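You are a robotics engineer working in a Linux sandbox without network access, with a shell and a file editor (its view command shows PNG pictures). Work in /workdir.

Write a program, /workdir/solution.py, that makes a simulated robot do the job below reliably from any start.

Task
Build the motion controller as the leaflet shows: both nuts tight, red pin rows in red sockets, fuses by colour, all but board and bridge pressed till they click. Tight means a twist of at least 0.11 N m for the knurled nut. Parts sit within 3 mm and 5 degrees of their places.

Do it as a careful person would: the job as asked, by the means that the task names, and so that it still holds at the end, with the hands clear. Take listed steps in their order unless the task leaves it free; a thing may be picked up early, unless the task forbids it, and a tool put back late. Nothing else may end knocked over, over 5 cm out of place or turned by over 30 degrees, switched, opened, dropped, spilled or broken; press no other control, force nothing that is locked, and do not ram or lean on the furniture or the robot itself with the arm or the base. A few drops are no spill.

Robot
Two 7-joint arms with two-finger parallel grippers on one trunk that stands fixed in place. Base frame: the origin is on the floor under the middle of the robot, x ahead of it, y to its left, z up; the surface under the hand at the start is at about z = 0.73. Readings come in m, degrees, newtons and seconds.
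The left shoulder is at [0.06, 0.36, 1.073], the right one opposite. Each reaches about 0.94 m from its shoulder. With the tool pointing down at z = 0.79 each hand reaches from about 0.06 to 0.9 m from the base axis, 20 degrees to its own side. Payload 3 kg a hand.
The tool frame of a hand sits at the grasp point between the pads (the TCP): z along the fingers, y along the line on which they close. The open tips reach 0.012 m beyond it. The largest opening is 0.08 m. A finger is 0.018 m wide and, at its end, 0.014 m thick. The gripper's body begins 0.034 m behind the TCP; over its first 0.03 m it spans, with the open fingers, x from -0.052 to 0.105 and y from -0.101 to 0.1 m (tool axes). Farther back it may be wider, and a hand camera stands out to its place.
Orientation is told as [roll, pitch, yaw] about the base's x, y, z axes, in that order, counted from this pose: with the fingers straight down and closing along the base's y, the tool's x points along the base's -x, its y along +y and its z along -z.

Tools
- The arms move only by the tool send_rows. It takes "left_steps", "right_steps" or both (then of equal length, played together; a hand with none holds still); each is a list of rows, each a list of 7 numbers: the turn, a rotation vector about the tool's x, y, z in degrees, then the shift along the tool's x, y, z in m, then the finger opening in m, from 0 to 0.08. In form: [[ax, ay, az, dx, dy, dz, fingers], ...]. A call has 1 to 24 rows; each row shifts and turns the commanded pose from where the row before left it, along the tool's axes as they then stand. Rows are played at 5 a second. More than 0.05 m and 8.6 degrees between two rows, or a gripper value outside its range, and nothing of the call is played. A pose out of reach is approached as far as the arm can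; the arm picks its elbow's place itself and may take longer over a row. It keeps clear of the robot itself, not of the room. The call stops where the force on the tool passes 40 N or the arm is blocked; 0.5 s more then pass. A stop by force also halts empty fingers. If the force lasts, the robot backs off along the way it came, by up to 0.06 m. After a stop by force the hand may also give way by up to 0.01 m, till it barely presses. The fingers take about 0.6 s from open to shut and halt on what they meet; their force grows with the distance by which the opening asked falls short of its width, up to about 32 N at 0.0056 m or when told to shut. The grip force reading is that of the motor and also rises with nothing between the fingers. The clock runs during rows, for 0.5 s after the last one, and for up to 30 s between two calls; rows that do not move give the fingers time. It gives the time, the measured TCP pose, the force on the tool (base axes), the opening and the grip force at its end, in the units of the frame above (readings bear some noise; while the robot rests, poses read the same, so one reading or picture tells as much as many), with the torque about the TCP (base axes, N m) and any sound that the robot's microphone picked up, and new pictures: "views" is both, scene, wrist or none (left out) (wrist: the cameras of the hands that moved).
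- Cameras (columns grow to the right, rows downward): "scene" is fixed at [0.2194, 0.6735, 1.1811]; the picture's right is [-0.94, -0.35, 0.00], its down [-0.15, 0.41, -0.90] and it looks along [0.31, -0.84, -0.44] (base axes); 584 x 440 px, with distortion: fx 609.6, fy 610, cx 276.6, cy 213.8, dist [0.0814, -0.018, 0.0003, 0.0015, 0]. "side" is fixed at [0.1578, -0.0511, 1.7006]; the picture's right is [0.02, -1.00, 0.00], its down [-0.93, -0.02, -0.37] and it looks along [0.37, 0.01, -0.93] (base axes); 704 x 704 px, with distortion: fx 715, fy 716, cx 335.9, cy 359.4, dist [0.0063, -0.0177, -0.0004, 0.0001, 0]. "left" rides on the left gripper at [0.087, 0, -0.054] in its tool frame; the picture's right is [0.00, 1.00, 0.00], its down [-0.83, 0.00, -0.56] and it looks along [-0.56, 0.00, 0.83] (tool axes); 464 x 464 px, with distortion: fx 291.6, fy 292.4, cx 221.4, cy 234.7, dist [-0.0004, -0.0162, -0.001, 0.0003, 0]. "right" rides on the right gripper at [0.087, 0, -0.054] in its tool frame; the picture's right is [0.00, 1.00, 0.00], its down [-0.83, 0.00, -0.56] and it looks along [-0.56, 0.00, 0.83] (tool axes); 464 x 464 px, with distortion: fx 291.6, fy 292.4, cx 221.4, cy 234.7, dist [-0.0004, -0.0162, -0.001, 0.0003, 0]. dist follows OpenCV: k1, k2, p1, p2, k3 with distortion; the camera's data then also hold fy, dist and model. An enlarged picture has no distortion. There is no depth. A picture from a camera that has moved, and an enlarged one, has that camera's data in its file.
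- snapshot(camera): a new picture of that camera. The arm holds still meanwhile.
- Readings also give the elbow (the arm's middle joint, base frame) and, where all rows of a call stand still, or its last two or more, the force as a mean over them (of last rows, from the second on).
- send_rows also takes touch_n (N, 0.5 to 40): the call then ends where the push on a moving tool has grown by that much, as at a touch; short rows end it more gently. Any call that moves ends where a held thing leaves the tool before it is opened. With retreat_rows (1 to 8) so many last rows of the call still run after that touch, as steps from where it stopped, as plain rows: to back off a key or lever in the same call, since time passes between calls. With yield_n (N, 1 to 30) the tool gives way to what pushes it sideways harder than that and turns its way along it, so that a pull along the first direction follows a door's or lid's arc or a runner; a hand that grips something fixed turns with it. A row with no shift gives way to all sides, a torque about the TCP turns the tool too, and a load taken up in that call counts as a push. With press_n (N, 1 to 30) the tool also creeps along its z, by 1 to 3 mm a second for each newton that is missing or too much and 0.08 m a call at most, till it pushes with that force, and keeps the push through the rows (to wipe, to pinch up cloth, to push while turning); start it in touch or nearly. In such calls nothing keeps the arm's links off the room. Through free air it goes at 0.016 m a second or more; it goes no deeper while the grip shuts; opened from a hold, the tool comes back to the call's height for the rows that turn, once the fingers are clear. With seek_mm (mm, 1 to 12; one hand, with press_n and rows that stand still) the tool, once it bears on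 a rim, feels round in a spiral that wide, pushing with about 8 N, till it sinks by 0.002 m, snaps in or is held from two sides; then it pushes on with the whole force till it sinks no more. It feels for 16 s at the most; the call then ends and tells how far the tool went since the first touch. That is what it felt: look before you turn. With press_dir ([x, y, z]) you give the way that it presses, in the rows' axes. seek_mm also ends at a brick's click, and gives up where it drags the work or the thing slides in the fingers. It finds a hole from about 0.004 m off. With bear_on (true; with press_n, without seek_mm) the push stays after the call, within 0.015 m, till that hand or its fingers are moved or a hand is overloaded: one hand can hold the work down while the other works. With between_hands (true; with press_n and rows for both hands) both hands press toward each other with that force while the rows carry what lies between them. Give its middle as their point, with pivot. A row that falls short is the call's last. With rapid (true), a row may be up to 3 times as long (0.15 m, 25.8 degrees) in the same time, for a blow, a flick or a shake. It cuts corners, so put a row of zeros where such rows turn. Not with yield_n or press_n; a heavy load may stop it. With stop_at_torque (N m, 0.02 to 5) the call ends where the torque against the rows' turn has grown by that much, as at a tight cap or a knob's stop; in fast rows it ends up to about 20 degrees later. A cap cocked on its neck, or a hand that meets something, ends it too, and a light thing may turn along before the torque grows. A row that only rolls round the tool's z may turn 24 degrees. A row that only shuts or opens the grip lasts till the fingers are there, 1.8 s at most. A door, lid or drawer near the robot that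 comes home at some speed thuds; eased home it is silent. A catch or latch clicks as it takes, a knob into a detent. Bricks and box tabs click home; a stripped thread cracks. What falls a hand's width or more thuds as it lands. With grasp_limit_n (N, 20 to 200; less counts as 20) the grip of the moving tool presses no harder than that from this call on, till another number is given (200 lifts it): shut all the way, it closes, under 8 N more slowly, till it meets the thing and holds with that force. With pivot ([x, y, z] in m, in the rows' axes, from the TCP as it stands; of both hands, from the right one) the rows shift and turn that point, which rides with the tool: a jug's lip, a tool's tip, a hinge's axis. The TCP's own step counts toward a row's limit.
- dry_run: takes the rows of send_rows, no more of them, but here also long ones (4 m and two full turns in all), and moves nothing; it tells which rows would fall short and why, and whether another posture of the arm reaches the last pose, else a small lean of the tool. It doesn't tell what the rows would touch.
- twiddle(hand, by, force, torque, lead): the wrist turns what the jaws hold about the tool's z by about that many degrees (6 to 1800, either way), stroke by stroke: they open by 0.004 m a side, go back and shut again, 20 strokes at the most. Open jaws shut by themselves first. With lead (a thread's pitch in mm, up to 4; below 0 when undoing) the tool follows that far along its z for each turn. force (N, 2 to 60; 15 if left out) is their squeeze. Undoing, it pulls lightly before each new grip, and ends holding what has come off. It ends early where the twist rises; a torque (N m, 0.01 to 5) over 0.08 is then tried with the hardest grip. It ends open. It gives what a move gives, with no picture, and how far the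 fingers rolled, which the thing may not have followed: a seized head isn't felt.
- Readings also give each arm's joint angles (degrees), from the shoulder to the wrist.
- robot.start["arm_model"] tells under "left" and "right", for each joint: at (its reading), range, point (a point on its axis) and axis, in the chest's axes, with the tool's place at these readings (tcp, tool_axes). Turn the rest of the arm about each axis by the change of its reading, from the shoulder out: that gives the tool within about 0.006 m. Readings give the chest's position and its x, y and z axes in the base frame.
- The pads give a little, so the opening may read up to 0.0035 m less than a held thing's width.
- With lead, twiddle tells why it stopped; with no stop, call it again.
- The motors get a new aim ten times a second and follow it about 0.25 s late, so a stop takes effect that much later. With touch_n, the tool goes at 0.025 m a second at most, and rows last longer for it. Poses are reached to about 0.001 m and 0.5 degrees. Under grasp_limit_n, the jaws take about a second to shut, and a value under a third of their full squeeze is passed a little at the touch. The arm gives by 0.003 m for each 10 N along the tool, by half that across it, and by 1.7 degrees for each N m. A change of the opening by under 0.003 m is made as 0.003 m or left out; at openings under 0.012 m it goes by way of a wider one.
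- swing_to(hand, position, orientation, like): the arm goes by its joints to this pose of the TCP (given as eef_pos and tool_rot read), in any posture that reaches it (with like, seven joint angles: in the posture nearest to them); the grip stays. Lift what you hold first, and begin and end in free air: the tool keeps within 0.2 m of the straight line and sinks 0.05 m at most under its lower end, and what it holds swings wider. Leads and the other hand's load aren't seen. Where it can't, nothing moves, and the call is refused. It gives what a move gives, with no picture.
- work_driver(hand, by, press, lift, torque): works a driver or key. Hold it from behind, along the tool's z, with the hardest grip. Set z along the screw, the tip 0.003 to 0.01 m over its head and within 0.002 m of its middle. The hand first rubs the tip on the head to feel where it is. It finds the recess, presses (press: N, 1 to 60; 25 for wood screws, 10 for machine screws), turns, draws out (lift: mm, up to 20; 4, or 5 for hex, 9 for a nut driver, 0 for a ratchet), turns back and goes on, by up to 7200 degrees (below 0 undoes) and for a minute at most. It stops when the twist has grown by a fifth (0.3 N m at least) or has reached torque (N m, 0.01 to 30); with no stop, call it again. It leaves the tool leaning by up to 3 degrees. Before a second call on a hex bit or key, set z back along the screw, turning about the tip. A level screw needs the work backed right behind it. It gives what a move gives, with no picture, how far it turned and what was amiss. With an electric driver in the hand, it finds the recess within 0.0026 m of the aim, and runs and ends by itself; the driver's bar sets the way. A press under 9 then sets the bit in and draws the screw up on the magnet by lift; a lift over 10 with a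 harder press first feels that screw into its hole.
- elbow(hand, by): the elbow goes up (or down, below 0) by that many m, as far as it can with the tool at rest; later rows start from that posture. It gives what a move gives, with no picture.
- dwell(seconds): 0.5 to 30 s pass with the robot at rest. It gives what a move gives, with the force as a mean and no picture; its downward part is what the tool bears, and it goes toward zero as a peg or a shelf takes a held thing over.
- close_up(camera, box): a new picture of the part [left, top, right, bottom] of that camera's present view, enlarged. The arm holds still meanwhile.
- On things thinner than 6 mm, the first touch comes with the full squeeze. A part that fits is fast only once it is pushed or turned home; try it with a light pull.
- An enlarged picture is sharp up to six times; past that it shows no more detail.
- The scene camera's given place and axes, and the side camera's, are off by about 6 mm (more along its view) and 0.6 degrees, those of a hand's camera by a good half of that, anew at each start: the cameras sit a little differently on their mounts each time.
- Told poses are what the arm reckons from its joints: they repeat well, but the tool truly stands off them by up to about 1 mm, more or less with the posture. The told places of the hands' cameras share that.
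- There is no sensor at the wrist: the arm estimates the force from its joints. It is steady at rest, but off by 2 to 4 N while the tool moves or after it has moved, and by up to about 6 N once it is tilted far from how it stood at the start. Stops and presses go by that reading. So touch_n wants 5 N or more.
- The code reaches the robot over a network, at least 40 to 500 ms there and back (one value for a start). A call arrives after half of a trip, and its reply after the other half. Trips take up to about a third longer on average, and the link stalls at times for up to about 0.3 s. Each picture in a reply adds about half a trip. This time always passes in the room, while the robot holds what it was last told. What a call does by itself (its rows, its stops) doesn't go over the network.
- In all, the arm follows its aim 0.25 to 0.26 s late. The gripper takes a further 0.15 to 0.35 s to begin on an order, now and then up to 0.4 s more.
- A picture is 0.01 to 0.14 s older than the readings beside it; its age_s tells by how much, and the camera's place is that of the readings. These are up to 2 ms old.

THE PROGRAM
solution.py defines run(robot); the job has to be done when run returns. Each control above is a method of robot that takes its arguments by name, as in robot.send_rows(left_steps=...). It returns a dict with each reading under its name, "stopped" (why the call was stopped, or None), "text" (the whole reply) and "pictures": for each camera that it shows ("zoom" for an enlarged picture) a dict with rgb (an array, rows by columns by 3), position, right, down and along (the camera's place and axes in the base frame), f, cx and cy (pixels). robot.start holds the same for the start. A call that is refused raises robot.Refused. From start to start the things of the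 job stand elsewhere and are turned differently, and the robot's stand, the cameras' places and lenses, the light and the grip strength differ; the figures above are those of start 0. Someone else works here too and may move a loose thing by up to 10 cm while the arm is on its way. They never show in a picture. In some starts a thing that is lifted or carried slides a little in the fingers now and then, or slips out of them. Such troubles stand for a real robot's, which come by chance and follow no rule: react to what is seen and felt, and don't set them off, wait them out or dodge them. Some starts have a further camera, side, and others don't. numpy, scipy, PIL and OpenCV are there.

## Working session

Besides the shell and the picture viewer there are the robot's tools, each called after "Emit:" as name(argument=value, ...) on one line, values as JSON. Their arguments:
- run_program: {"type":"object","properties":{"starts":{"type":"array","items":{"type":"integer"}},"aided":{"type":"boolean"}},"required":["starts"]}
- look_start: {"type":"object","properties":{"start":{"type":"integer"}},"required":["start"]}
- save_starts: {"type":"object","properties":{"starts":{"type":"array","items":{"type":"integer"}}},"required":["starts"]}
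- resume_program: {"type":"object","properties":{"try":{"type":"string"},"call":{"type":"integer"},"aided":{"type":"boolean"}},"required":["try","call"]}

Start 0 reads:
time_s: 0.0
left_eef_pos: [0.4836, 0.0372, 1.0192]
left_tool_rot: [0.0, 0.0, 0.0]
left_force: [0.0, 0.0, 0.0]
left_wrist_torque: [0.0, 0.0, 0.0]
left_finger_gap: 0.0801
left_grasp_force: 0.1
left_joint angles: [29.0, 0.8, 8.4, 125.6, -0.1, 53.6, 37.4]
left_elbow: [0.1289, 0.3079, 1.388]
right_eef_pos: [0.5947, -0.3614, 1.0064]
right_tool_rot: [0.0, 0.0, 0.0]
right_force: [0.0, 0.0, 0.0]
right_wrist_torque: [0.0, 0.0, 0.0]
right_finger_gap: 0.0801
right_grasp_force: 0.1
right_joint angles: [-0.1, 2.1, -0.1, 126.1, 0.0, 51.8, -0.2]
right_elbow: [0.1539, -0.3598, 1.386]
chest position: [-0.0001, -0.0, 1.073]
chest axes: [[1.0, 0.0004, 0.0], [-0.0004, 1.0, 0.0], [0.0, 0.0, 1.0]]
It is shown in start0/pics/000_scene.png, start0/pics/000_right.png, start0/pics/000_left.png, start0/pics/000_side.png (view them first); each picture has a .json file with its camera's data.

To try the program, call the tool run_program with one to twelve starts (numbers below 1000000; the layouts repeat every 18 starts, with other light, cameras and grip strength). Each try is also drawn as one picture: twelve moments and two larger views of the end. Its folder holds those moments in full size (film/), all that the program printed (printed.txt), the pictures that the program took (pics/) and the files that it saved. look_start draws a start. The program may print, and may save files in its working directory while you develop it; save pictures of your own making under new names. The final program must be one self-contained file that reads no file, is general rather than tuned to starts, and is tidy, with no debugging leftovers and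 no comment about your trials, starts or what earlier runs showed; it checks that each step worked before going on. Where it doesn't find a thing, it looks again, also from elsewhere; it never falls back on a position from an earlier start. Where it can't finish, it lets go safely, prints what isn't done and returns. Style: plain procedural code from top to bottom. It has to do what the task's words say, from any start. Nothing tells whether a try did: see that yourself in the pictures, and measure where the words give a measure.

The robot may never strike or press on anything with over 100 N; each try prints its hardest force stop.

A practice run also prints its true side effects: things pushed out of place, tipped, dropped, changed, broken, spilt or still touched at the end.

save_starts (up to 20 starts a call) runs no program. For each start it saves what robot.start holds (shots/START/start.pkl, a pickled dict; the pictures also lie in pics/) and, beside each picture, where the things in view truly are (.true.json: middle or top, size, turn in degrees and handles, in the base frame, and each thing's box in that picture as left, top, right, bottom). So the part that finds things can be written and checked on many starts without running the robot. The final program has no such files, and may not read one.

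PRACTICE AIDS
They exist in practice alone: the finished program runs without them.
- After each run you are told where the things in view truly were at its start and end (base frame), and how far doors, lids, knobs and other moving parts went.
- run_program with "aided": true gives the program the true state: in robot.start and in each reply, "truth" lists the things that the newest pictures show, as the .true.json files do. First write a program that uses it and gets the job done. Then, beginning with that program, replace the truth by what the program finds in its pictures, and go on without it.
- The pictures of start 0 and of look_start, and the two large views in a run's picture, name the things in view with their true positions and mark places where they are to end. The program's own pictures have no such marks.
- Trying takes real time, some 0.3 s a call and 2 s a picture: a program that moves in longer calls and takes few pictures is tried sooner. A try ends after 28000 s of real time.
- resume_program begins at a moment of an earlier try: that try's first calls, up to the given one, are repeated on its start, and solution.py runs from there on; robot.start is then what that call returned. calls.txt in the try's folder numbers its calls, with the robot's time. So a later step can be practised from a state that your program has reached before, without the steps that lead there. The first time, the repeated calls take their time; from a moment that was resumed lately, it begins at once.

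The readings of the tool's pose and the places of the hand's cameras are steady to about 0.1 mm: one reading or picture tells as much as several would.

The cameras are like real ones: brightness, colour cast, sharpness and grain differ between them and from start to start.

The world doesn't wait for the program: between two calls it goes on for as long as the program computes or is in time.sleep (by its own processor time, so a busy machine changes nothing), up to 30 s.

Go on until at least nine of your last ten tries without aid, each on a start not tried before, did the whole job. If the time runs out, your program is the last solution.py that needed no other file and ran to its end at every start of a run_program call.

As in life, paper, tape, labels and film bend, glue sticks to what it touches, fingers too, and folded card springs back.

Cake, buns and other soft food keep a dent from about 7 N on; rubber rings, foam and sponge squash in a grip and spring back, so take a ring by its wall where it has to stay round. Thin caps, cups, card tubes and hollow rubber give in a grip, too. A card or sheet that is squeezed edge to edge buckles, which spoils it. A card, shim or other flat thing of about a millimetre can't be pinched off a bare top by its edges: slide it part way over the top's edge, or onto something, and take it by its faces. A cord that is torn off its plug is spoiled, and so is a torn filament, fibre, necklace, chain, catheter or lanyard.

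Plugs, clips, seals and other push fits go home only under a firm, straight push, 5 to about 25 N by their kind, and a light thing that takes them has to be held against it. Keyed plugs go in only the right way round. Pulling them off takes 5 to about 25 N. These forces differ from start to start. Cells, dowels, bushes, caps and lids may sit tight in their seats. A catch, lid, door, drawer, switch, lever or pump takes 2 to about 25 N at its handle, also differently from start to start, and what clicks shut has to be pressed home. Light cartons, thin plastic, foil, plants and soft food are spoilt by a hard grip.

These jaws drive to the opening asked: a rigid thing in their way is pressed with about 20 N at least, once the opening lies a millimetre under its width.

```bash
cd /workdir; ls -laR . | head -60; nproc; free -g; python3 -c "import cv2, numpy, scipy; print(cv2.__version__, numpy.__version__, scipy.__version__)"
```

```text
.:
total 16
drwxr-xr-x  4 agent agent 4096 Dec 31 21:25 .
drwxr-xr-x 22 root  root  4096 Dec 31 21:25 ..
drwxr-xr-x  2 agent agent 4096 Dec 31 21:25 pics
drwxr-xr-x  3 agent agent 4096 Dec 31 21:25 start0

./pics:
total 8
drwxr-xr-x 2 agent agent 4096 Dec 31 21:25 .
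drwxr-xr-x 4 agent agent 4096 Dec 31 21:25 ..

./start0:
total 12
drwxr-xr-x 3 agent agent 4096 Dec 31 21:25 .
drwxr-xr-x 4 agent agent 4096 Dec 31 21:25 ..
drwxr-xr-x 2 agent agent 4096 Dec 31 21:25 pics

./start0/pics:
total 1720
drwxr-xr-x 2 agent agent   4096 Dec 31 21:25 .
drwxr-xr-x 3 agent agent   4096 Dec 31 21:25 ..
-rw-r--r-- 1 agent agent    275 Jan  1  1970 000_left.json
-rw-r--r-- 1 agent agent 346929 Jan  1  1970 000_left.png
-rw-r--r-- 1 agent agent    272 Jan  1  1970 000_right.json
-rw-r--r-- 1 agent agent 313507 Jan  1  1970 000_right.png
-rw-r--r-- 1 agent agent    273 Jan  1  1970 000_scene.json
-rw-r--r-- 1 agent agent 440698 Jan  1  1970 000_scene.png
-rw-r--r-- 1 agent agent    276 Jan  1  1970 000_side.json
-rw-r--r-- 1 agent agent 626692 Jan  1  1970 000_side.png
2
               total        used        free      shared  buff/cache   available
Mem:               3           0           3           0           0           3
Swap:              0           0           0
4.12.0 2.3.5 1.16.1
```

View /workdir/start0/pics/000_scene.png

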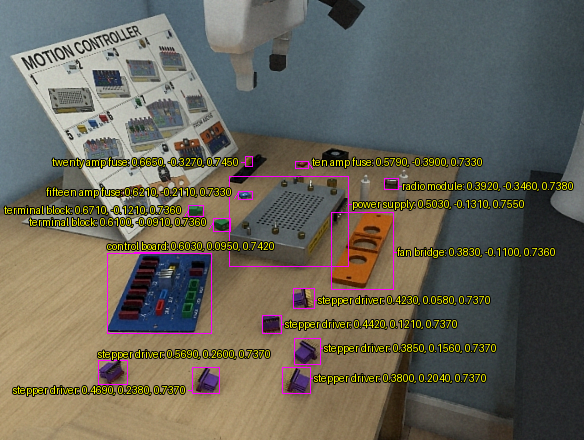

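View /workdir/start0/pics/000_side.png

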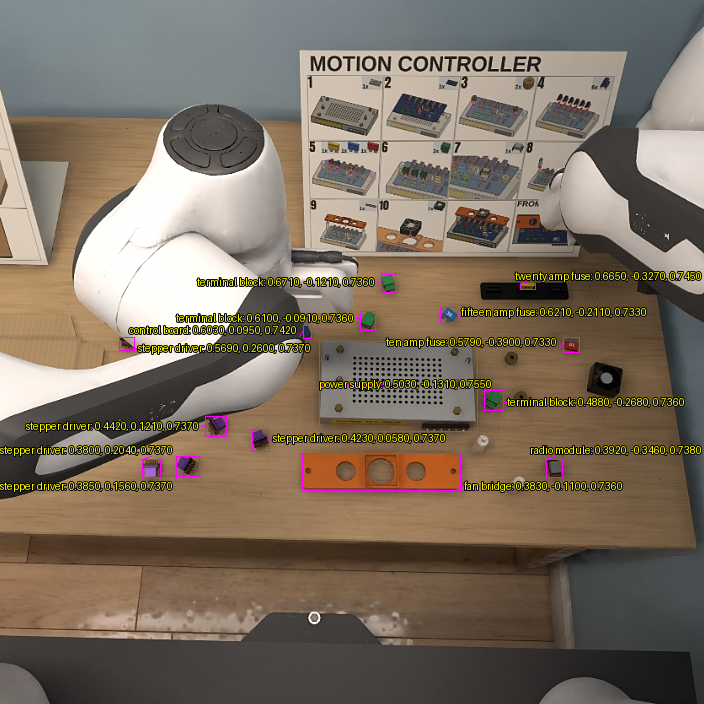

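View /workdir/start0/pics/000_left.png

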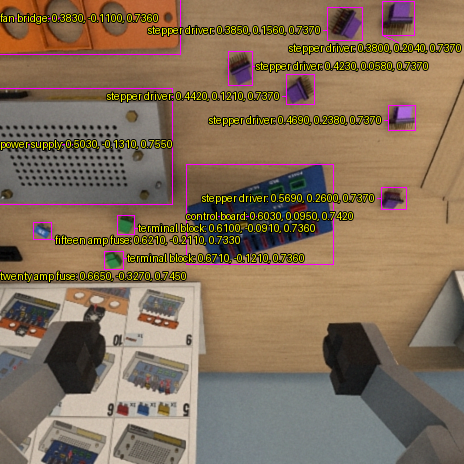

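View /workdir/start0/pics/000_right.png

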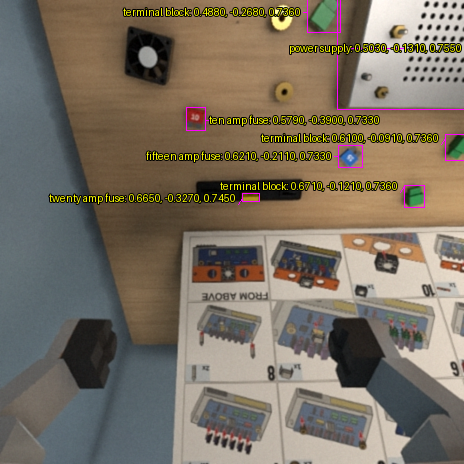

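Emit:
save_starts(starts=[0,1,2,3,4,5,6,7,8,9,10,11,12,13,14,15,16,17])

```text
shots/0: start.pkl, pics/000_scene.true.json, pics/000_right.true.json, pics/000_left.true.json, pics/000_side.true.json
shots/1: start.pkl, pics/000_scene.true.json, pics/000_right.true.json, pics/000_left.true.json, pics/000_side.true.json
shots/2: start.pkl, pics/000_scene.true.json, pics/000_right.true.json, pics/000_left.true.json, pics/000_side.true.json
shots/3: start.pkl, pics/000_scene.true.json, pics/000_right.true.json, pics/000_left.true.json, pics/000_side.true.json
shots/4: start.pkl, pics/000_scene.true.json, pics/000_right.true.json, pics/000_left.true.json, pics/000_side.true.json
shots/5: start.pkl, pics/000_scene.true.json, pics/000_right.true.json, pics/000_left.true.json, pics/000_side.true.json
shots/6: start.pkl, pics/000_scene.true.json, pics/000_right.true.json, pics/000_left.true.json, pics/000_side.true.json
shots/7: start.pkl, pics/000_scene.true.json, pics/000_right.true.json, pics/000_left.true.json, pics/000_side.true.json
shots/8: start.pkl, pics/000_scene.true.json, pics/000_right.true.json, pics/000_left.true.json, pics/000_side.true.json
shots/9: start.pkl, pics/000_scene.true.json, pics/000_right.true.json, pics/000_left.true.json, pics/000_side.true.json
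shots/10: start.pkl, pics/000_scene.true.json, pics/000_right.true.json, pics/000_left.true.json, pics/000_side.true.json
shots/11: start.pkl, pics/000_scene.true.json, pics/000_right.true.json, pics/000_left.true.json, pics/000_side.true.json
shots/12: start.pkl, pics/000_scene.true.json, pics/000_right.true.json, pics/000_left.true.json, pics/000_side.true.json
shots/13: start.pkl, pics/000_scene.true.json, pics/000_right.true.json, pics/000_left.true.json, pics/000_side.true.json
shots/14: start.pkl, pics/000_scene.true.json, pics/000_right.true.json, pics/000_left.true.json, pics/000_side.true.json
shots/15: start.pkl, pics/000_scene.true.json, pics/000_right.true.json, pics/000_left.true.json, pics/000_side.true.json
shots/16: start.pkl, pics/000_scene.true.json, pics/000_right.true.json, pics/000_left.true.json, pics/000_side.true.json
shots/17: start.pkl, pics/000_scene.true.json, pics/000_right.true.json, pics/000_left.true.json, pics/000_side.true.json
```

```bash
cd /workdir; cat start0/pics/*.json; which gcc g++ cc; pip list 2>/dev/null
```

```text
{"position": [0.3969, 0.0366, 1.0727], "right": [-0.0003, 1.0, -0.002], "down": [0.8269, 0.0013, 0.5623], "along": [0.5623, -0.0014, -0.8269], "f": 291.6, "cx": 221.4, "cy": 234.7, "fy": 292.4, "dist": [-0.0004, -0.0162, -0.001, 0.0003, 0], "model": "radial", "age_s": 0.035}{"position": [0.5091, -0.3604, 1.0606], "right": [-0.0, 1.0, -0.002], "down": [0.8269, 0.0011, 0.5623], "along": [0.5623, -0.0016, -0.8269], "f": 291.6, "cx": 221.4, "cy": 234.7, "fy": 292.4, "dist": [-0.0004, -0.0162, -0.001, 0.0003, 0], "model": "radial", "age_s": 0.05}{"position": [0.2194, 0.6735, 1.1811], "right": [-0.937, -0.3494, 0.0], "down": [-0.1533, 0.4112, -0.8986], "along": [0.314, -0.8419, -0.4388], "f": 609.6, "cx": 276.6, "cy": 213.8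, "fy": 610.0, "dist": [0.0814, -0.018, 0.0003, 0.0015, 0], "model": "radial", "age_s": 0.02}{"position": [0.1578, -0.0511, 1.7006], "right": [0.0201, -0.9998, 0.0], "down": [-0.9284, -0.0186, -0.3711], "along": [0.371, 0.0074, -0.9286], "f": 715.0, "cx": 335.9, "cy": 359.4, "fy": 716.0, "dist": [0.0063, -0.0177, -0.0004, 0.0001, 0], "model": "radial", "age_s": 0.03}which: no gcc in (/usr/local/sbin:/usr/local/bin:/usr/sbin:/usr/bin:/sbin:/bin)
which: no g++ in (/usr/local/sbin:/usr/local/bin:/usr/sbin:/usr/bin:/sbin:/bin)
which: no cc in (/usr/local/sbin:/usr/local/bin:/usr/sbin:/usr/bin:/sbin:/bin)
```

```bash
cd /workdir; ls shots/0 shots/0/pics; python3 -c "
import pickle, json
d=pickle.load(open('shots/0/start.pkl','rb'))
for k,v in d.items():
    if k=='pictures':
        for c,p in v.items(): print(c,{kk:(vv if kk!='rgb' else vv.shape) for kk,vv in p.items()})
    else: print(k,repr(v))
"; cat shots/0/pics/000_side.true.json
```

```text
shots/0:
pics
start.pkl

shots/0/pics:
000_left.json
000_left.png
000_left.true.json
000_right.json
000_right.png
000_right.true.json
000_scene.json
000_scene.png
000_scene.true.json
000_side.json
000_side.png
000_side.true.json
stopped None
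text 'time_s: 0.0\nleft_eef_pos: [0.4836, 0.0372, 1.0192]\nleft_tool_rot: [0.0, 0.0, 0.0]\nleft_force: [0.0, 0.0, 0.0]\nleft_wrist_torque: [0.0, 0.0, 0.0]\nleft_finger_gap: 0.0801\nleft_grasp_force: 0.1\nleft_joint angles: [29.0, 0.8, 8.4, 125.6, -0.1, 53.6, 37.4]\nleft_elbow: [0.1289, 0.3079, 1.388]\nright_eef_pos: [0.5947, -0.3614, 1.0064]\nright_tool_rot: [0.0, 0.0, 0.0]\nright_force: [0.0, 0.0, 0.0]\nright_wrist_torque: [0.0, 0.0, 0.0]\nright_finger_gap: 0.0801\nright_grasp_force: 0.1\nright_joint angles: [-0.1, 2.1, -0.1, 126.1, 0.0, 51.8, -0.2]\nright_elbow: [0.1539, -0.3598, 1.386]\nchest position: [-0.0001, -0.0, 1.073]\nchest axes: [[1.0, 0.0004, 0.0], [-0.0004, 1.0, 0.0], [0.0, 0.0, 1.0]]'
time_s 0.0
left_eef_pos [0.4836, 0.0372, 1.0192]
left_tool_rot [0.0, 0.0, 0.0]
left_force [0.0, 0.0, 0.0]
left_wrist_torque [0.0, 0.0, 0.0]
left_finger_gap 0.0801
left_grasp_force 0.1
left_joint angles [29.0, 0.8, 8.4, 125.6, -0.1, 53.6, 37.4]
left_elbow [0.1289, 0.3079, 1.388]
right_eef_pos [0.5947, -0.3614, 1.0064]
right_tool_rot [0.0, 0.0, 0.0]
right_force [0.0, 0.0, 0.0]
right_wrist_torque [0.0, 0.0, 0.0]
right_finger_gap 0.0801
right_grasp_force 0.1
right_joint angles [-0.1, 2.1, -0.1, 126.1, 0.0, 51.8, -0.2]
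right_elbow [0.1539, -0.3598, 1.386]
chest position [-0.0001, -0.0, 1.073]
chest axes [[1.0, 0.0004, 0.0], [-0.0004, 1.0, 0.0], [0.0, 0.0, 1.0]]
scene {'position': array([0.2194, 0.6735, 1.1811]), 'right': array([-0.937 , -0.3494,  0.    ]), 'down': array([-0.1533,  0.4112, -0.8986]), 'along': array([ 0.314 , -0.8419, -0.4388]), 'f': 609.6, 'cx': 276.6, 'cy': 213.8, 'fy': 610.0, 'dist': array([ 0.0814, -0.018 ,  0.0003,  0.0015,  0.    ]), 'model': 'radial', 'age_s': 0.02, 'rgb': (440, 584, 3)}
right {'position': array([ 0.5091, -0.3604,  1.0606]), 'right': array([-0.   ,  1.   , -0.002]), 'down': array([0.8269, 0.0011, 0.5623]), 'along': array([ 0.5623, -0.0016, -0.8269]), 'f': 291.6, 'cx': 221.4, 'cy': 234.7, 'fy': 292.4, 'dist': array([-0.0004, -0.0162, -0.001 ,  0.0003,  0.    ]), 'model': 'radial', 'age_s': 0.05, 'rgb': (464, 464, 3)}
left {'position': array([0.3969, 0.0366, 1.0727]), 'right': array([-3.e-04,  1.e+00, -2.e-03]), 'down': array([0.8269, 0.0013, 0.5623]), 'along': array([ 0.5623, -0.0014, -0.8269]), 'f': 291.6, 'cx': 221.4, 'cy': 234.7, 'fy': 292.4, 'dist': array([-0.0004, -0.0162, -0.001 ,  0.0003,  0.    ]), 'model': 'radial', 'age_s': 0.035, 'rgb': (464, 464, 3)}
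side {'position': array([ 0.1578, -0.0511,  1.7006]), 'right': array([ 0.0201, -0.9998,  0.    ]), 'down': array([-0.9284, -0.0186, -0.3711]), 'along': array([ 0.371 ,  0.0074, -0.9286]), 'f': 715.0, 'cx': 335.9, 'cy': 359.4, 'fy': 716.0, 'dist': array([ 0.0063, -0.0177, -0.0004,  0.0001,  0.    ]), 'model': 'radial', 'age_s': 0.03, 'rgb': (704, 704, 3)}
arm_model {'left': {'at': [28.96, 0.79, 8.38, 125.64, -0.13, 53.59, 37.44], 'range': [[-164.0, 164.0], [-99.0, 99.0], [-164.0, 164.0], [6.0, 174.0], [-164.0, 164.0], [-33.0, 179.0], [-209.0, 119.0]], 'point': [[0.06, 0.36, 0.0], [0.06, 0.36, 0.0], [0.0638, 0.3579, 0.316], [0.1294, 0.3078, 0.3148], [0.4138, 0.0905, 0.1532], [0.4138, 0.0905, 0.1532], [0.4837, 0.037, 0.0462]], 'axis': [[0.0, 0.0, -1.0], [0.4843, 0.8749, 0.0], [-0.0121, 0.0067, -0.9999], [0.6065, 0.7951, -0.002], [-0.639, 0.489, 0.5938], [0.6076, 0.7942, -0.0002], [0.0004, -0.0001, 1.0]], 'slides': [False, False, False, False, False, False, False], 'tcp': [0.4836, 0.037, -0.0538], 'tool_axes': [[-1.0, -0.0003, 0.0004], [-0.0003, 1.0, 0.0001], [-0.0004, 0.0001, -1.0]]}, 'right': {'at': [-0.09, 2.05, -0.08, 126.13, 0.01, 51.84, -0.17], 'range': [[-164.0, 164.0], [-99.0, 99.0], [-164.0, 164.0], [6.0, 174.0], [-164.0, 164.0], [-33.0, 179.0], [-209.0, 119.0]], 'point': [[0.06, -0.36, 0.0], [0.06, -0.36, 0.0], [0.0713, -0.36, 0.3158], [0.1538, -0.3603, 0.3128], [0.5066, -0.3613, 0.1403], [0.5066, -0.3613, 0.1403], [0.5946, -0.3615, 0.0333]], 'axis': [[0.0, 0.0, 1.0], [0.0015, 1.0, 0.0], [0.0358, -0.0001, 0.9994], [0.0029, 1.0, 0.0], [0.7861, -0.0023, -0.6181], [0.0029, 1.0, 0.0], [-0.0004, 0.0, -1.0]], 'slides': [False, False, False, False, False, False, False], 'tcp': [0.5945, -0.3615, -0.0667], 'tool_axes': [[-1.0, 0.0, 0.0004], [0.0, 1.0, 0.0], [-0.0004, 0.0, -1.0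]]}}
{"time_s": 0.0, "things": [{"name": "power supply", "centre": [0.503, -0.131, 0.755], "size": [0.215, 0.121, 0.05], "yaw": -90.0, "tilt": 0, "foot_top_z": [0.73, 0.78], "box": [319, 341, 477, 431]}, {"name": "control board", "centre": [0.603, 0.095, 0.742], "size": [0.18, 0.104, 0.024], "yaw": -70.0, "tilt": 0, "foot_top_z": [0.73, 0.754], "box": [303, 325, 311, 338]}, {"name": "fan bridge", "centre": [0.383, -0.11, 0.736], "size": [0.214, 0.048, 0.013], "yaw": 91.0, "tilt": 0, "foot_top_z": [0.73, 0.743], "box": [302, 453, 460, 490]}, {"name": "stepper driver", "centre": [0.442, 0.121, 0.737], "size": [0.016, 0.02, 0.024], "yaw": -56.0, "tilt": 103, "foot_top_z": [0.727, 0.748], "box": [205, 416, 226, 436]}, {"name": "stepper driver", "centre": [0.569, 0.26, 0.737], "size": [0.016, 0.02, 0.024], "yaw": -10.0, "tilt": 103, "foot_top_z": [0.727, 0.748], "box": [119, 337, 134, 350]}, {"name": "stepper driver", "centre": [0.469, 0.238, 0.737], "size": [0.016, 0.02, 0.024], "yaw": -176.0, "tilt": 103, "foot_top_z": [0.727, 0.748]}, {"name": "stepper driver", "centre": [0.38, 0.204, 0.737], "size": [0.016, 0.02, 0.024], "yaw": -178.0, "tilt": 103, "foot_top_z": [0.727, 0.748], "box": [142, 459, 160, 477]}, {"name": "stepper driver", "centre": [0.423, 0.058, 0.737], "size": [0.016, 0.02, 0.024], "yaw": 23.0, "tilt": 103, "foot_top_z": [0.727, 0.748], "box": [252, 429, 269, 451]}, {"name": "stepper driver", "centre": [0.385, 0.156, 0.737], "size": [0.016, 0.02, 0.024], "yaw": 66.0, "tilt": 103, "foot_top_z": [0.727, 0.748], "box": [176, 456, 199, 476]}, {"name": "radio module", "centre": [0.392, -0.346, 0.738], "size": [0.023, 0.015, 0.016], "yaw": 6.0, "tilt": 0, "foot_top_z": [0.73, 0.746], "box": [546, 459, 562, 477]}, {"name": "ten amp fuse", "centre": [0.579, -0.39, 0.733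], "size": [0.019, 0.006, 0.02], "yaw": -101.0, "tilt": 88, "foot_top_z": [0.729, 0.736], "box": [563, 337, 579, 352]}, {"name": "fifteen amp fuse", "centre": [0.621, -0.211, 0.733], "size": [0.019, 0.006, 0.02], "yaw": 50.0, "tilt": 88, "foot_top_z": [0.729, 0.736], "box": [440, 307, 457, 323]}, {"name": "twenty amp fuse", "centre": [0.665, -0.327, 0.745], "size": [0.019, 0.006, 0.02], "yaw": -89.0, "tilt": 0, "foot_top_z": [0.735, 0.755], "box": [520, 283, 535, 289]}, {"name": "terminal block", "centre": [0.488, -0.268, 0.736], "size": [0.017, 0.013, 0.023], "yaw": 58.0, "tilt": 90, "foot_top_z": [0.73, 0.743], "box": [484, 390, 503, 410]}, {"name": "terminal block", "centre": [0.671, -0.121, 0.736], "size": [0.017, 0.013, 0.023], "yaw": 108.0, "tilt": 90, "foot_top_z": [0.73, 0.743], "box": [381, 274, 395, 292]}, {"name": "terminal block", "centre": [0.61, -0.091, 0.736], "size": [0.017, 0.013, 0.023], "yaw": -112.0, "tilt": 90, "foot_top_z": [0.73, 0.743], "box": [360, 311, 375, 330]}]}
```

```bash
cd /workdir; mkdir -p v; python3 -c "
import pickle, json, numpy as np, cv2
ims=[]
for s in range(18):
    d=pickle.load(open(f'shots/{s}/start.pkl','rb'))
    print(s, list(d.keys())[-6:], d['left_eef_pos'], d['right_eef_pos'], d['chest position'], d['chest axes'][0])
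    p=d['pictures'] if 'pictures' in d else d
    print('   ', [(c,p[c]['rgb'].shape, np.round(p[c]['position'],2).tolist(), p[c]['f']) for c in ('scene','side','left','right') if c in p])
    ims.append(p['side']['rgb'] if 'side' in p else np.zeros((704,704,3),np.uint8))
ims=[cv2.resize(i,(704,704)) for i in ims]
for k in range(3):
    g=np.vstack([np.hstack(ims[k*6+r*3:k*6+r*3+3]) for r in range(2)])
    cv2.imwrite(f'v/sides{k}.jpg',g[...,::-1])
"
```

```text
0 ['right_joint angles', 'right_elbow', 'chest position', 'chest axes', 'pictures', 'arm_model'] [0.4836, 0.0372, 1.0192] [0.5947, -0.3614, 1.0064] [-0.0001, -0.0, 1.073] [1.0, 0.0004, 0.0]
    [('scene', (440, 584, 3), [0.22, 0.67, 1.18], 609.6), ('side', (704, 704, 3), [0.16, -0.05, 1.7], 715.0), ('left', (464, 464, 3), [0.4, 0.04, 1.07], 291.6), ('right', (464, 464, 3), [0.51, -0.36, 1.06], 291.6)]
1 ['right_joint angles', 'right_elbow', 'chest position', 'chest axes', 'pictures', 'arm_model'] [0.5918, -0.0023, 1.0486] [0.3662, -0.4237, 1.0029] [0.0001, -0.0003, 1.073] [1.0, 0.0004, 0.0]
    [('scene', (440, 584, 3), [0.36, 0.78, 1.05], 541.1), ('side', (704, 704, 3), [0.22, -0.16, 1.8], 665.1), ('left', (464, 464, 3), [0.51, -0.0, 1.1], 291.6), ('right', (464, 464, 3), [0.28, -0.42, 1.06], 291.6)]
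2 ['right_joint angles', 'right_elbow', 'chest position', 'chest axes', 'pictures', 'arm_model'] [0.5863, 0.1302, 1.0023] [0.4152, -0.3647, 0.9838] [0.0, 0.0001, 1.073] [1.0, 0.0004, 0.0]
    [('scene', (440, 584, 3), [0.06, 0.65, 1.04], 566.0), ('side', (704, 704, 3), [0.66, -0.34, 1.72], 717.1), ('left', (464, 464, 3), [0.5, 0.13, 1.06], 291.6), ('right', (464, 464, 3), [0.33, -0.36, 1.04], 291.6)]
3 ['right_joint angles', 'right_elbow', 'chest position', 'chest axes', 'pictures', 'arm_model'] [0.5126, 0.0998, 1.0277] [0.4733, -0.2811, 1.0494] [0.0, -0.0001, 1.0733] [1.0, 0.0004, 0.0]
    [('scene', (440, 584, 3), [0.38, 0.83, 1.09], 541.8), ('side', (704, 704, 3), [0.27, 0.15, 1.79], 780.1), ('left', (464, 464, 3), [0.43, 0.1, 1.08], 291.6), ('right', (464, 464, 3), [0.39, -0.28, 1.1], 291.6)]
4 ['right_joint angles', 'right_elbow', 'chest position', 'chest axes', 'pictures', 'arm_model'] [0.5535, -0.0111, 1.0185] [0.3652, -0.4244, 0.9999] [0.0, 0.0, 1.073] [1.0, 0.0004, 0.0]
    [('scene', (440, 584, 3), [0.67, 0.64, 1.18], 607.2), ('side', (704, 704, 3), [0.25, -0.02, 1.79], 715.6), ('left', (464, 464, 3), [0.47, -0.01, 1.07], 291.6), ('right', (464, 464, 3), [0.28, -0.43, 1.05], 291.6)]
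5 ['right_joint angles', 'right_elbow', 'chest position', 'chest axes', 'pictures', 'arm_model'] [0.5463, 0.0026, 1.0524] [0.3977, -0.4089, 1.0251] [-0.0, 0.0, 1.0729] [1.0, 0.0004, 0.0]
    [('scene', (440, 584, 3), [0.14, 0.71, 1.06], 592.6), ('side', (704, 704, 3), [0.11, -0.14, 1.75], 862.6), ('left', (464, 464, 3), [0.46, 0.0, 1.11], 291.6), ('right', (464, 464, 3), [0.31, -0.41, 1.08], 291.6)]
6 ['right_joint angles', 'right_elbow', 'chest position', 'chest axes', 'pictures', 'arm_model'] [0.4775, -0.0832, 0.9907] [0.4239, -0.5207, 1.0343] [0.0001, 0.0001, 1.073] [1.0, 0.0004, 0.0]
    [('scene', (440, 584, 3), [0.15, 0.5, 1.22], 582.5), ('side', (704, 704, 3), [0.8, -0.15, 2.06], 978.9), ('left', (464, 464, 3), [0.39, -0.08, 1.04], 291.6), ('right', (464, 464, 3), [0.34, -0.52, 1.09], 291.6)]
7 ['right_joint angles', 'right_elbow', 'chest position', 'chest axes', 'pictures', 'arm_model'] [0.4781, -0.0827, 1.0654] [0.4076, -0.451, 1.0672] [0.0001, 0.0001, 1.0732] [1.0, 0.0004, 0.0]
    [('scene', (440, 584, 3), [0.4, 0.69, 1.05], 609.6), ('side', (704, 704, 3), [0.63, -0.47, 2.07], 978.9), ('left', (464, 464, 3), [0.39, -0.08, 1.12], 291.6), ('right', (464, 464, 3), [0.32, -0.45, 1.12], 291.6)]
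8 ['right_joint angles', 'right_elbow', 'chest position', 'chest axes', 'pictures', 'arm_model'] [0.4094, -0.0325, 1.0868] [0.3666, -0.4223, 1.0094] [0.0, 0.0, 1.073] [1.0, 0.0004, 0.0]
    [('scene', (440, 584, 3), [0.15, 0.6, 1.24], 566.4), ('side', (704, 704, 3), [0.18, -0.24, 1.72], 707.8), ('left', (464, 464, 3), [0.32, -0.03, 1.14], 291.6), ('right', (464, 464, 3), [0.28, -0.42, 1.06], 291.6)]
9 ['right_joint angles', 'right_elbow', 'chest position', 'chest axes', 'pictures', 'arm_model'] [0.5857, 0.1313, 1.0352] [0.4152, -0.3149, 1.0368] [0.0002, -0.0001, 1.0728] [1.0, 0.0004, 0.0]
    [('scene', (440, 584, 3), [0.18, 0.63, 1.2], 486.2), ('side', (704, 704, 3), [0.68, -0.14, 1.78], 859.3), ('left', (464, 464, 3), [0.5, 0.13, 1.09], 291.6), ('right', (464, 464, 3), [0.33, -0.32, 1.09], 291.6)]
10 ['right_joint angles', 'right_elbow', 'chest position', 'chest axes', 'pictures', 'arm_model'] [0.4055, 0.0639, 1.0732] [0.4895, -0.4253, 1.0438] [0.0001, 0.0001, 1.073] [1.0, 0.0004, 0.0]
    [('scene', (440, 584, 3), [0.4, 0.67, 1.25], 495.0), ('side', (704, 704, 3), [0.58, -0.22, 1.79], 772.0), ('left', (464, 464, 3), [0.32, 0.06, 1.13], 291.6), ('right', (464, 464, 3), [0.4, -0.42, 1.1], 291.6)]
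11 ['right_joint angles', 'right_elbow', 'chest position', 'chest axes', 'pictures', 'arm_model'] [0.6805, 0.0292, 0.9833] [0.3535, -0.3321, 1.0837] [0.0001, 0.0001, 1.0732] [1.0, 0.0, 0.0]
    [('scene', (440, 584, 3), [0.36, 0.77, 1.15], 534.3), ('side', (704, 704, 3), [0.14, 0.02, 1.79], 735.3), ('left', (464, 464, 3), [0.59, 0.03, 1.04], 291.6), ('right', (464, 464, 3), [0.27, -0.33, 1.14], 291.6)]
12 ['right_joint angles', 'right_elbow', 'chest position', 'chest axes', 'pictures', 'arm_model'] [0.4061, 0.0594, 1.0529] [0.3877, -0.4034, 1.0114] [-0.0002, 0.0001, 1.0731] [1.0, 0.0004, 0.0]
    [('scene', (440, 584, 3), [0.16, 0.7, 1.16], 556.6), ('side', (704, 704, 3), [0.1, -0.09, 1.74], 762.4), ('left', (464, 464, 3), [0.32, 0.06, 1.11], 291.6), ('right', (464, 464, 3), [0.3, -0.4, 1.07], 291.6)]
13 ['right_joint angles', 'right_elbow', 'chest position', 'chest axes', 'pictures', 'arm_model'] [0.6596, 0.1441, 1.0664] [0.4162, -0.3083, 1.0541] [0.0, -0.0, 1.0729] [1.0, 0.0004, 0.0]
    [('scene', (440, 584, 3), [0.18, 0.67, 1.15], 551.1), ('side', (704, 704, 3), [0.45, -0.41, 1.76], 797.6), ('left', (464, 464, 3), [0.57, 0.14, 1.12], 291.6), ('right', (464, 464, 3), [0.33, -0.31, 1.11], 291.6)]
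14 ['right_joint angles', 'right_elbow', 'chest position', 'chest axes', 'pictures', 'arm_model'] [0.6703, 0.1156, 1.0555] [0.4191, -0.3676, 1.0086] [-0.0001, 0.0001, 1.073] [1.0, 0.0004, 0.0]
    [('scene', (440, 584, 3), [0.3, 0.71, 1.18], 540.1), ('side', (704, 704, 3), [0.36, -0.06, 1.79], 738.1), ('left', (464, 464, 3), [0.58, 0.12, 1.11], 291.6), ('right', (464, 464, 3), [0.33, -0.37, 1.06], 291.6)]
15 ['right_joint angles', 'right_elbow', 'chest position', 'chest axes', 'pictures', 'arm_model'] [0.6189, 0.134, 1.0702] [0.509, -0.4093, 1.0507] [-0.0001, 0.0002, 1.073] [1.0, 0.0, 0.0]
    [('scene', (440, 584, 3), [0.64, 0.68, 1.22], 496.7), ('side', (704, 704, 3), [0.25, -0.08, 1.78], 790.0), ('left', (464, 464, 3), [0.53, 0.13, 1.12], 291.6), ('right', (464, 464, 3), [0.42, -0.41, 1.1], 291.6)]
16 ['right_joint angles', 'right_elbow', 'chest position', 'chest axes', 'pictures', 'arm_model'] [0.5351, 0.0308, 0.9905] [0.4096, -0.4441, 0.9927] [-0.0002, 0.0001, 1.0731] [1.0, 0.0004, 0.0]
    [('scene', (440, 584, 3), [0.35, 0.7, 1.12], 606.1), ('side', (704, 704, 3), [0.36, -0.34, 1.8], 746.0), ('left', (464, 464, 3), [0.45, 0.03, 1.04], 291.6), ('right', (464, 464, 3), [0.32, -0.44, 1.05], 291.6)]
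17 ['right_joint angles', 'right_elbow', 'chest position', 'chest axes', 'pictures', 'arm_model'] [0.6147, -0.0458, 1.0865] [0.3581, -0.4296, 1.0792] [0.0002, 0.0002, 1.073] [1.0, 0.0004, 0.0]
    [('scene', (440, 584, 3), [0.25, 0.7, 1.12], 565.4), ('side', (704, 704, 3), [0.37, -0.18, 1.78], 776.4), ('left', (464, 464, 3), [0.53, -0.05, 1.14], 291.6), ('right', (464, 464, 3), [0.27, -0.43, 1.13], 291.6)]
```

View /workdir/v/sides0.jpg

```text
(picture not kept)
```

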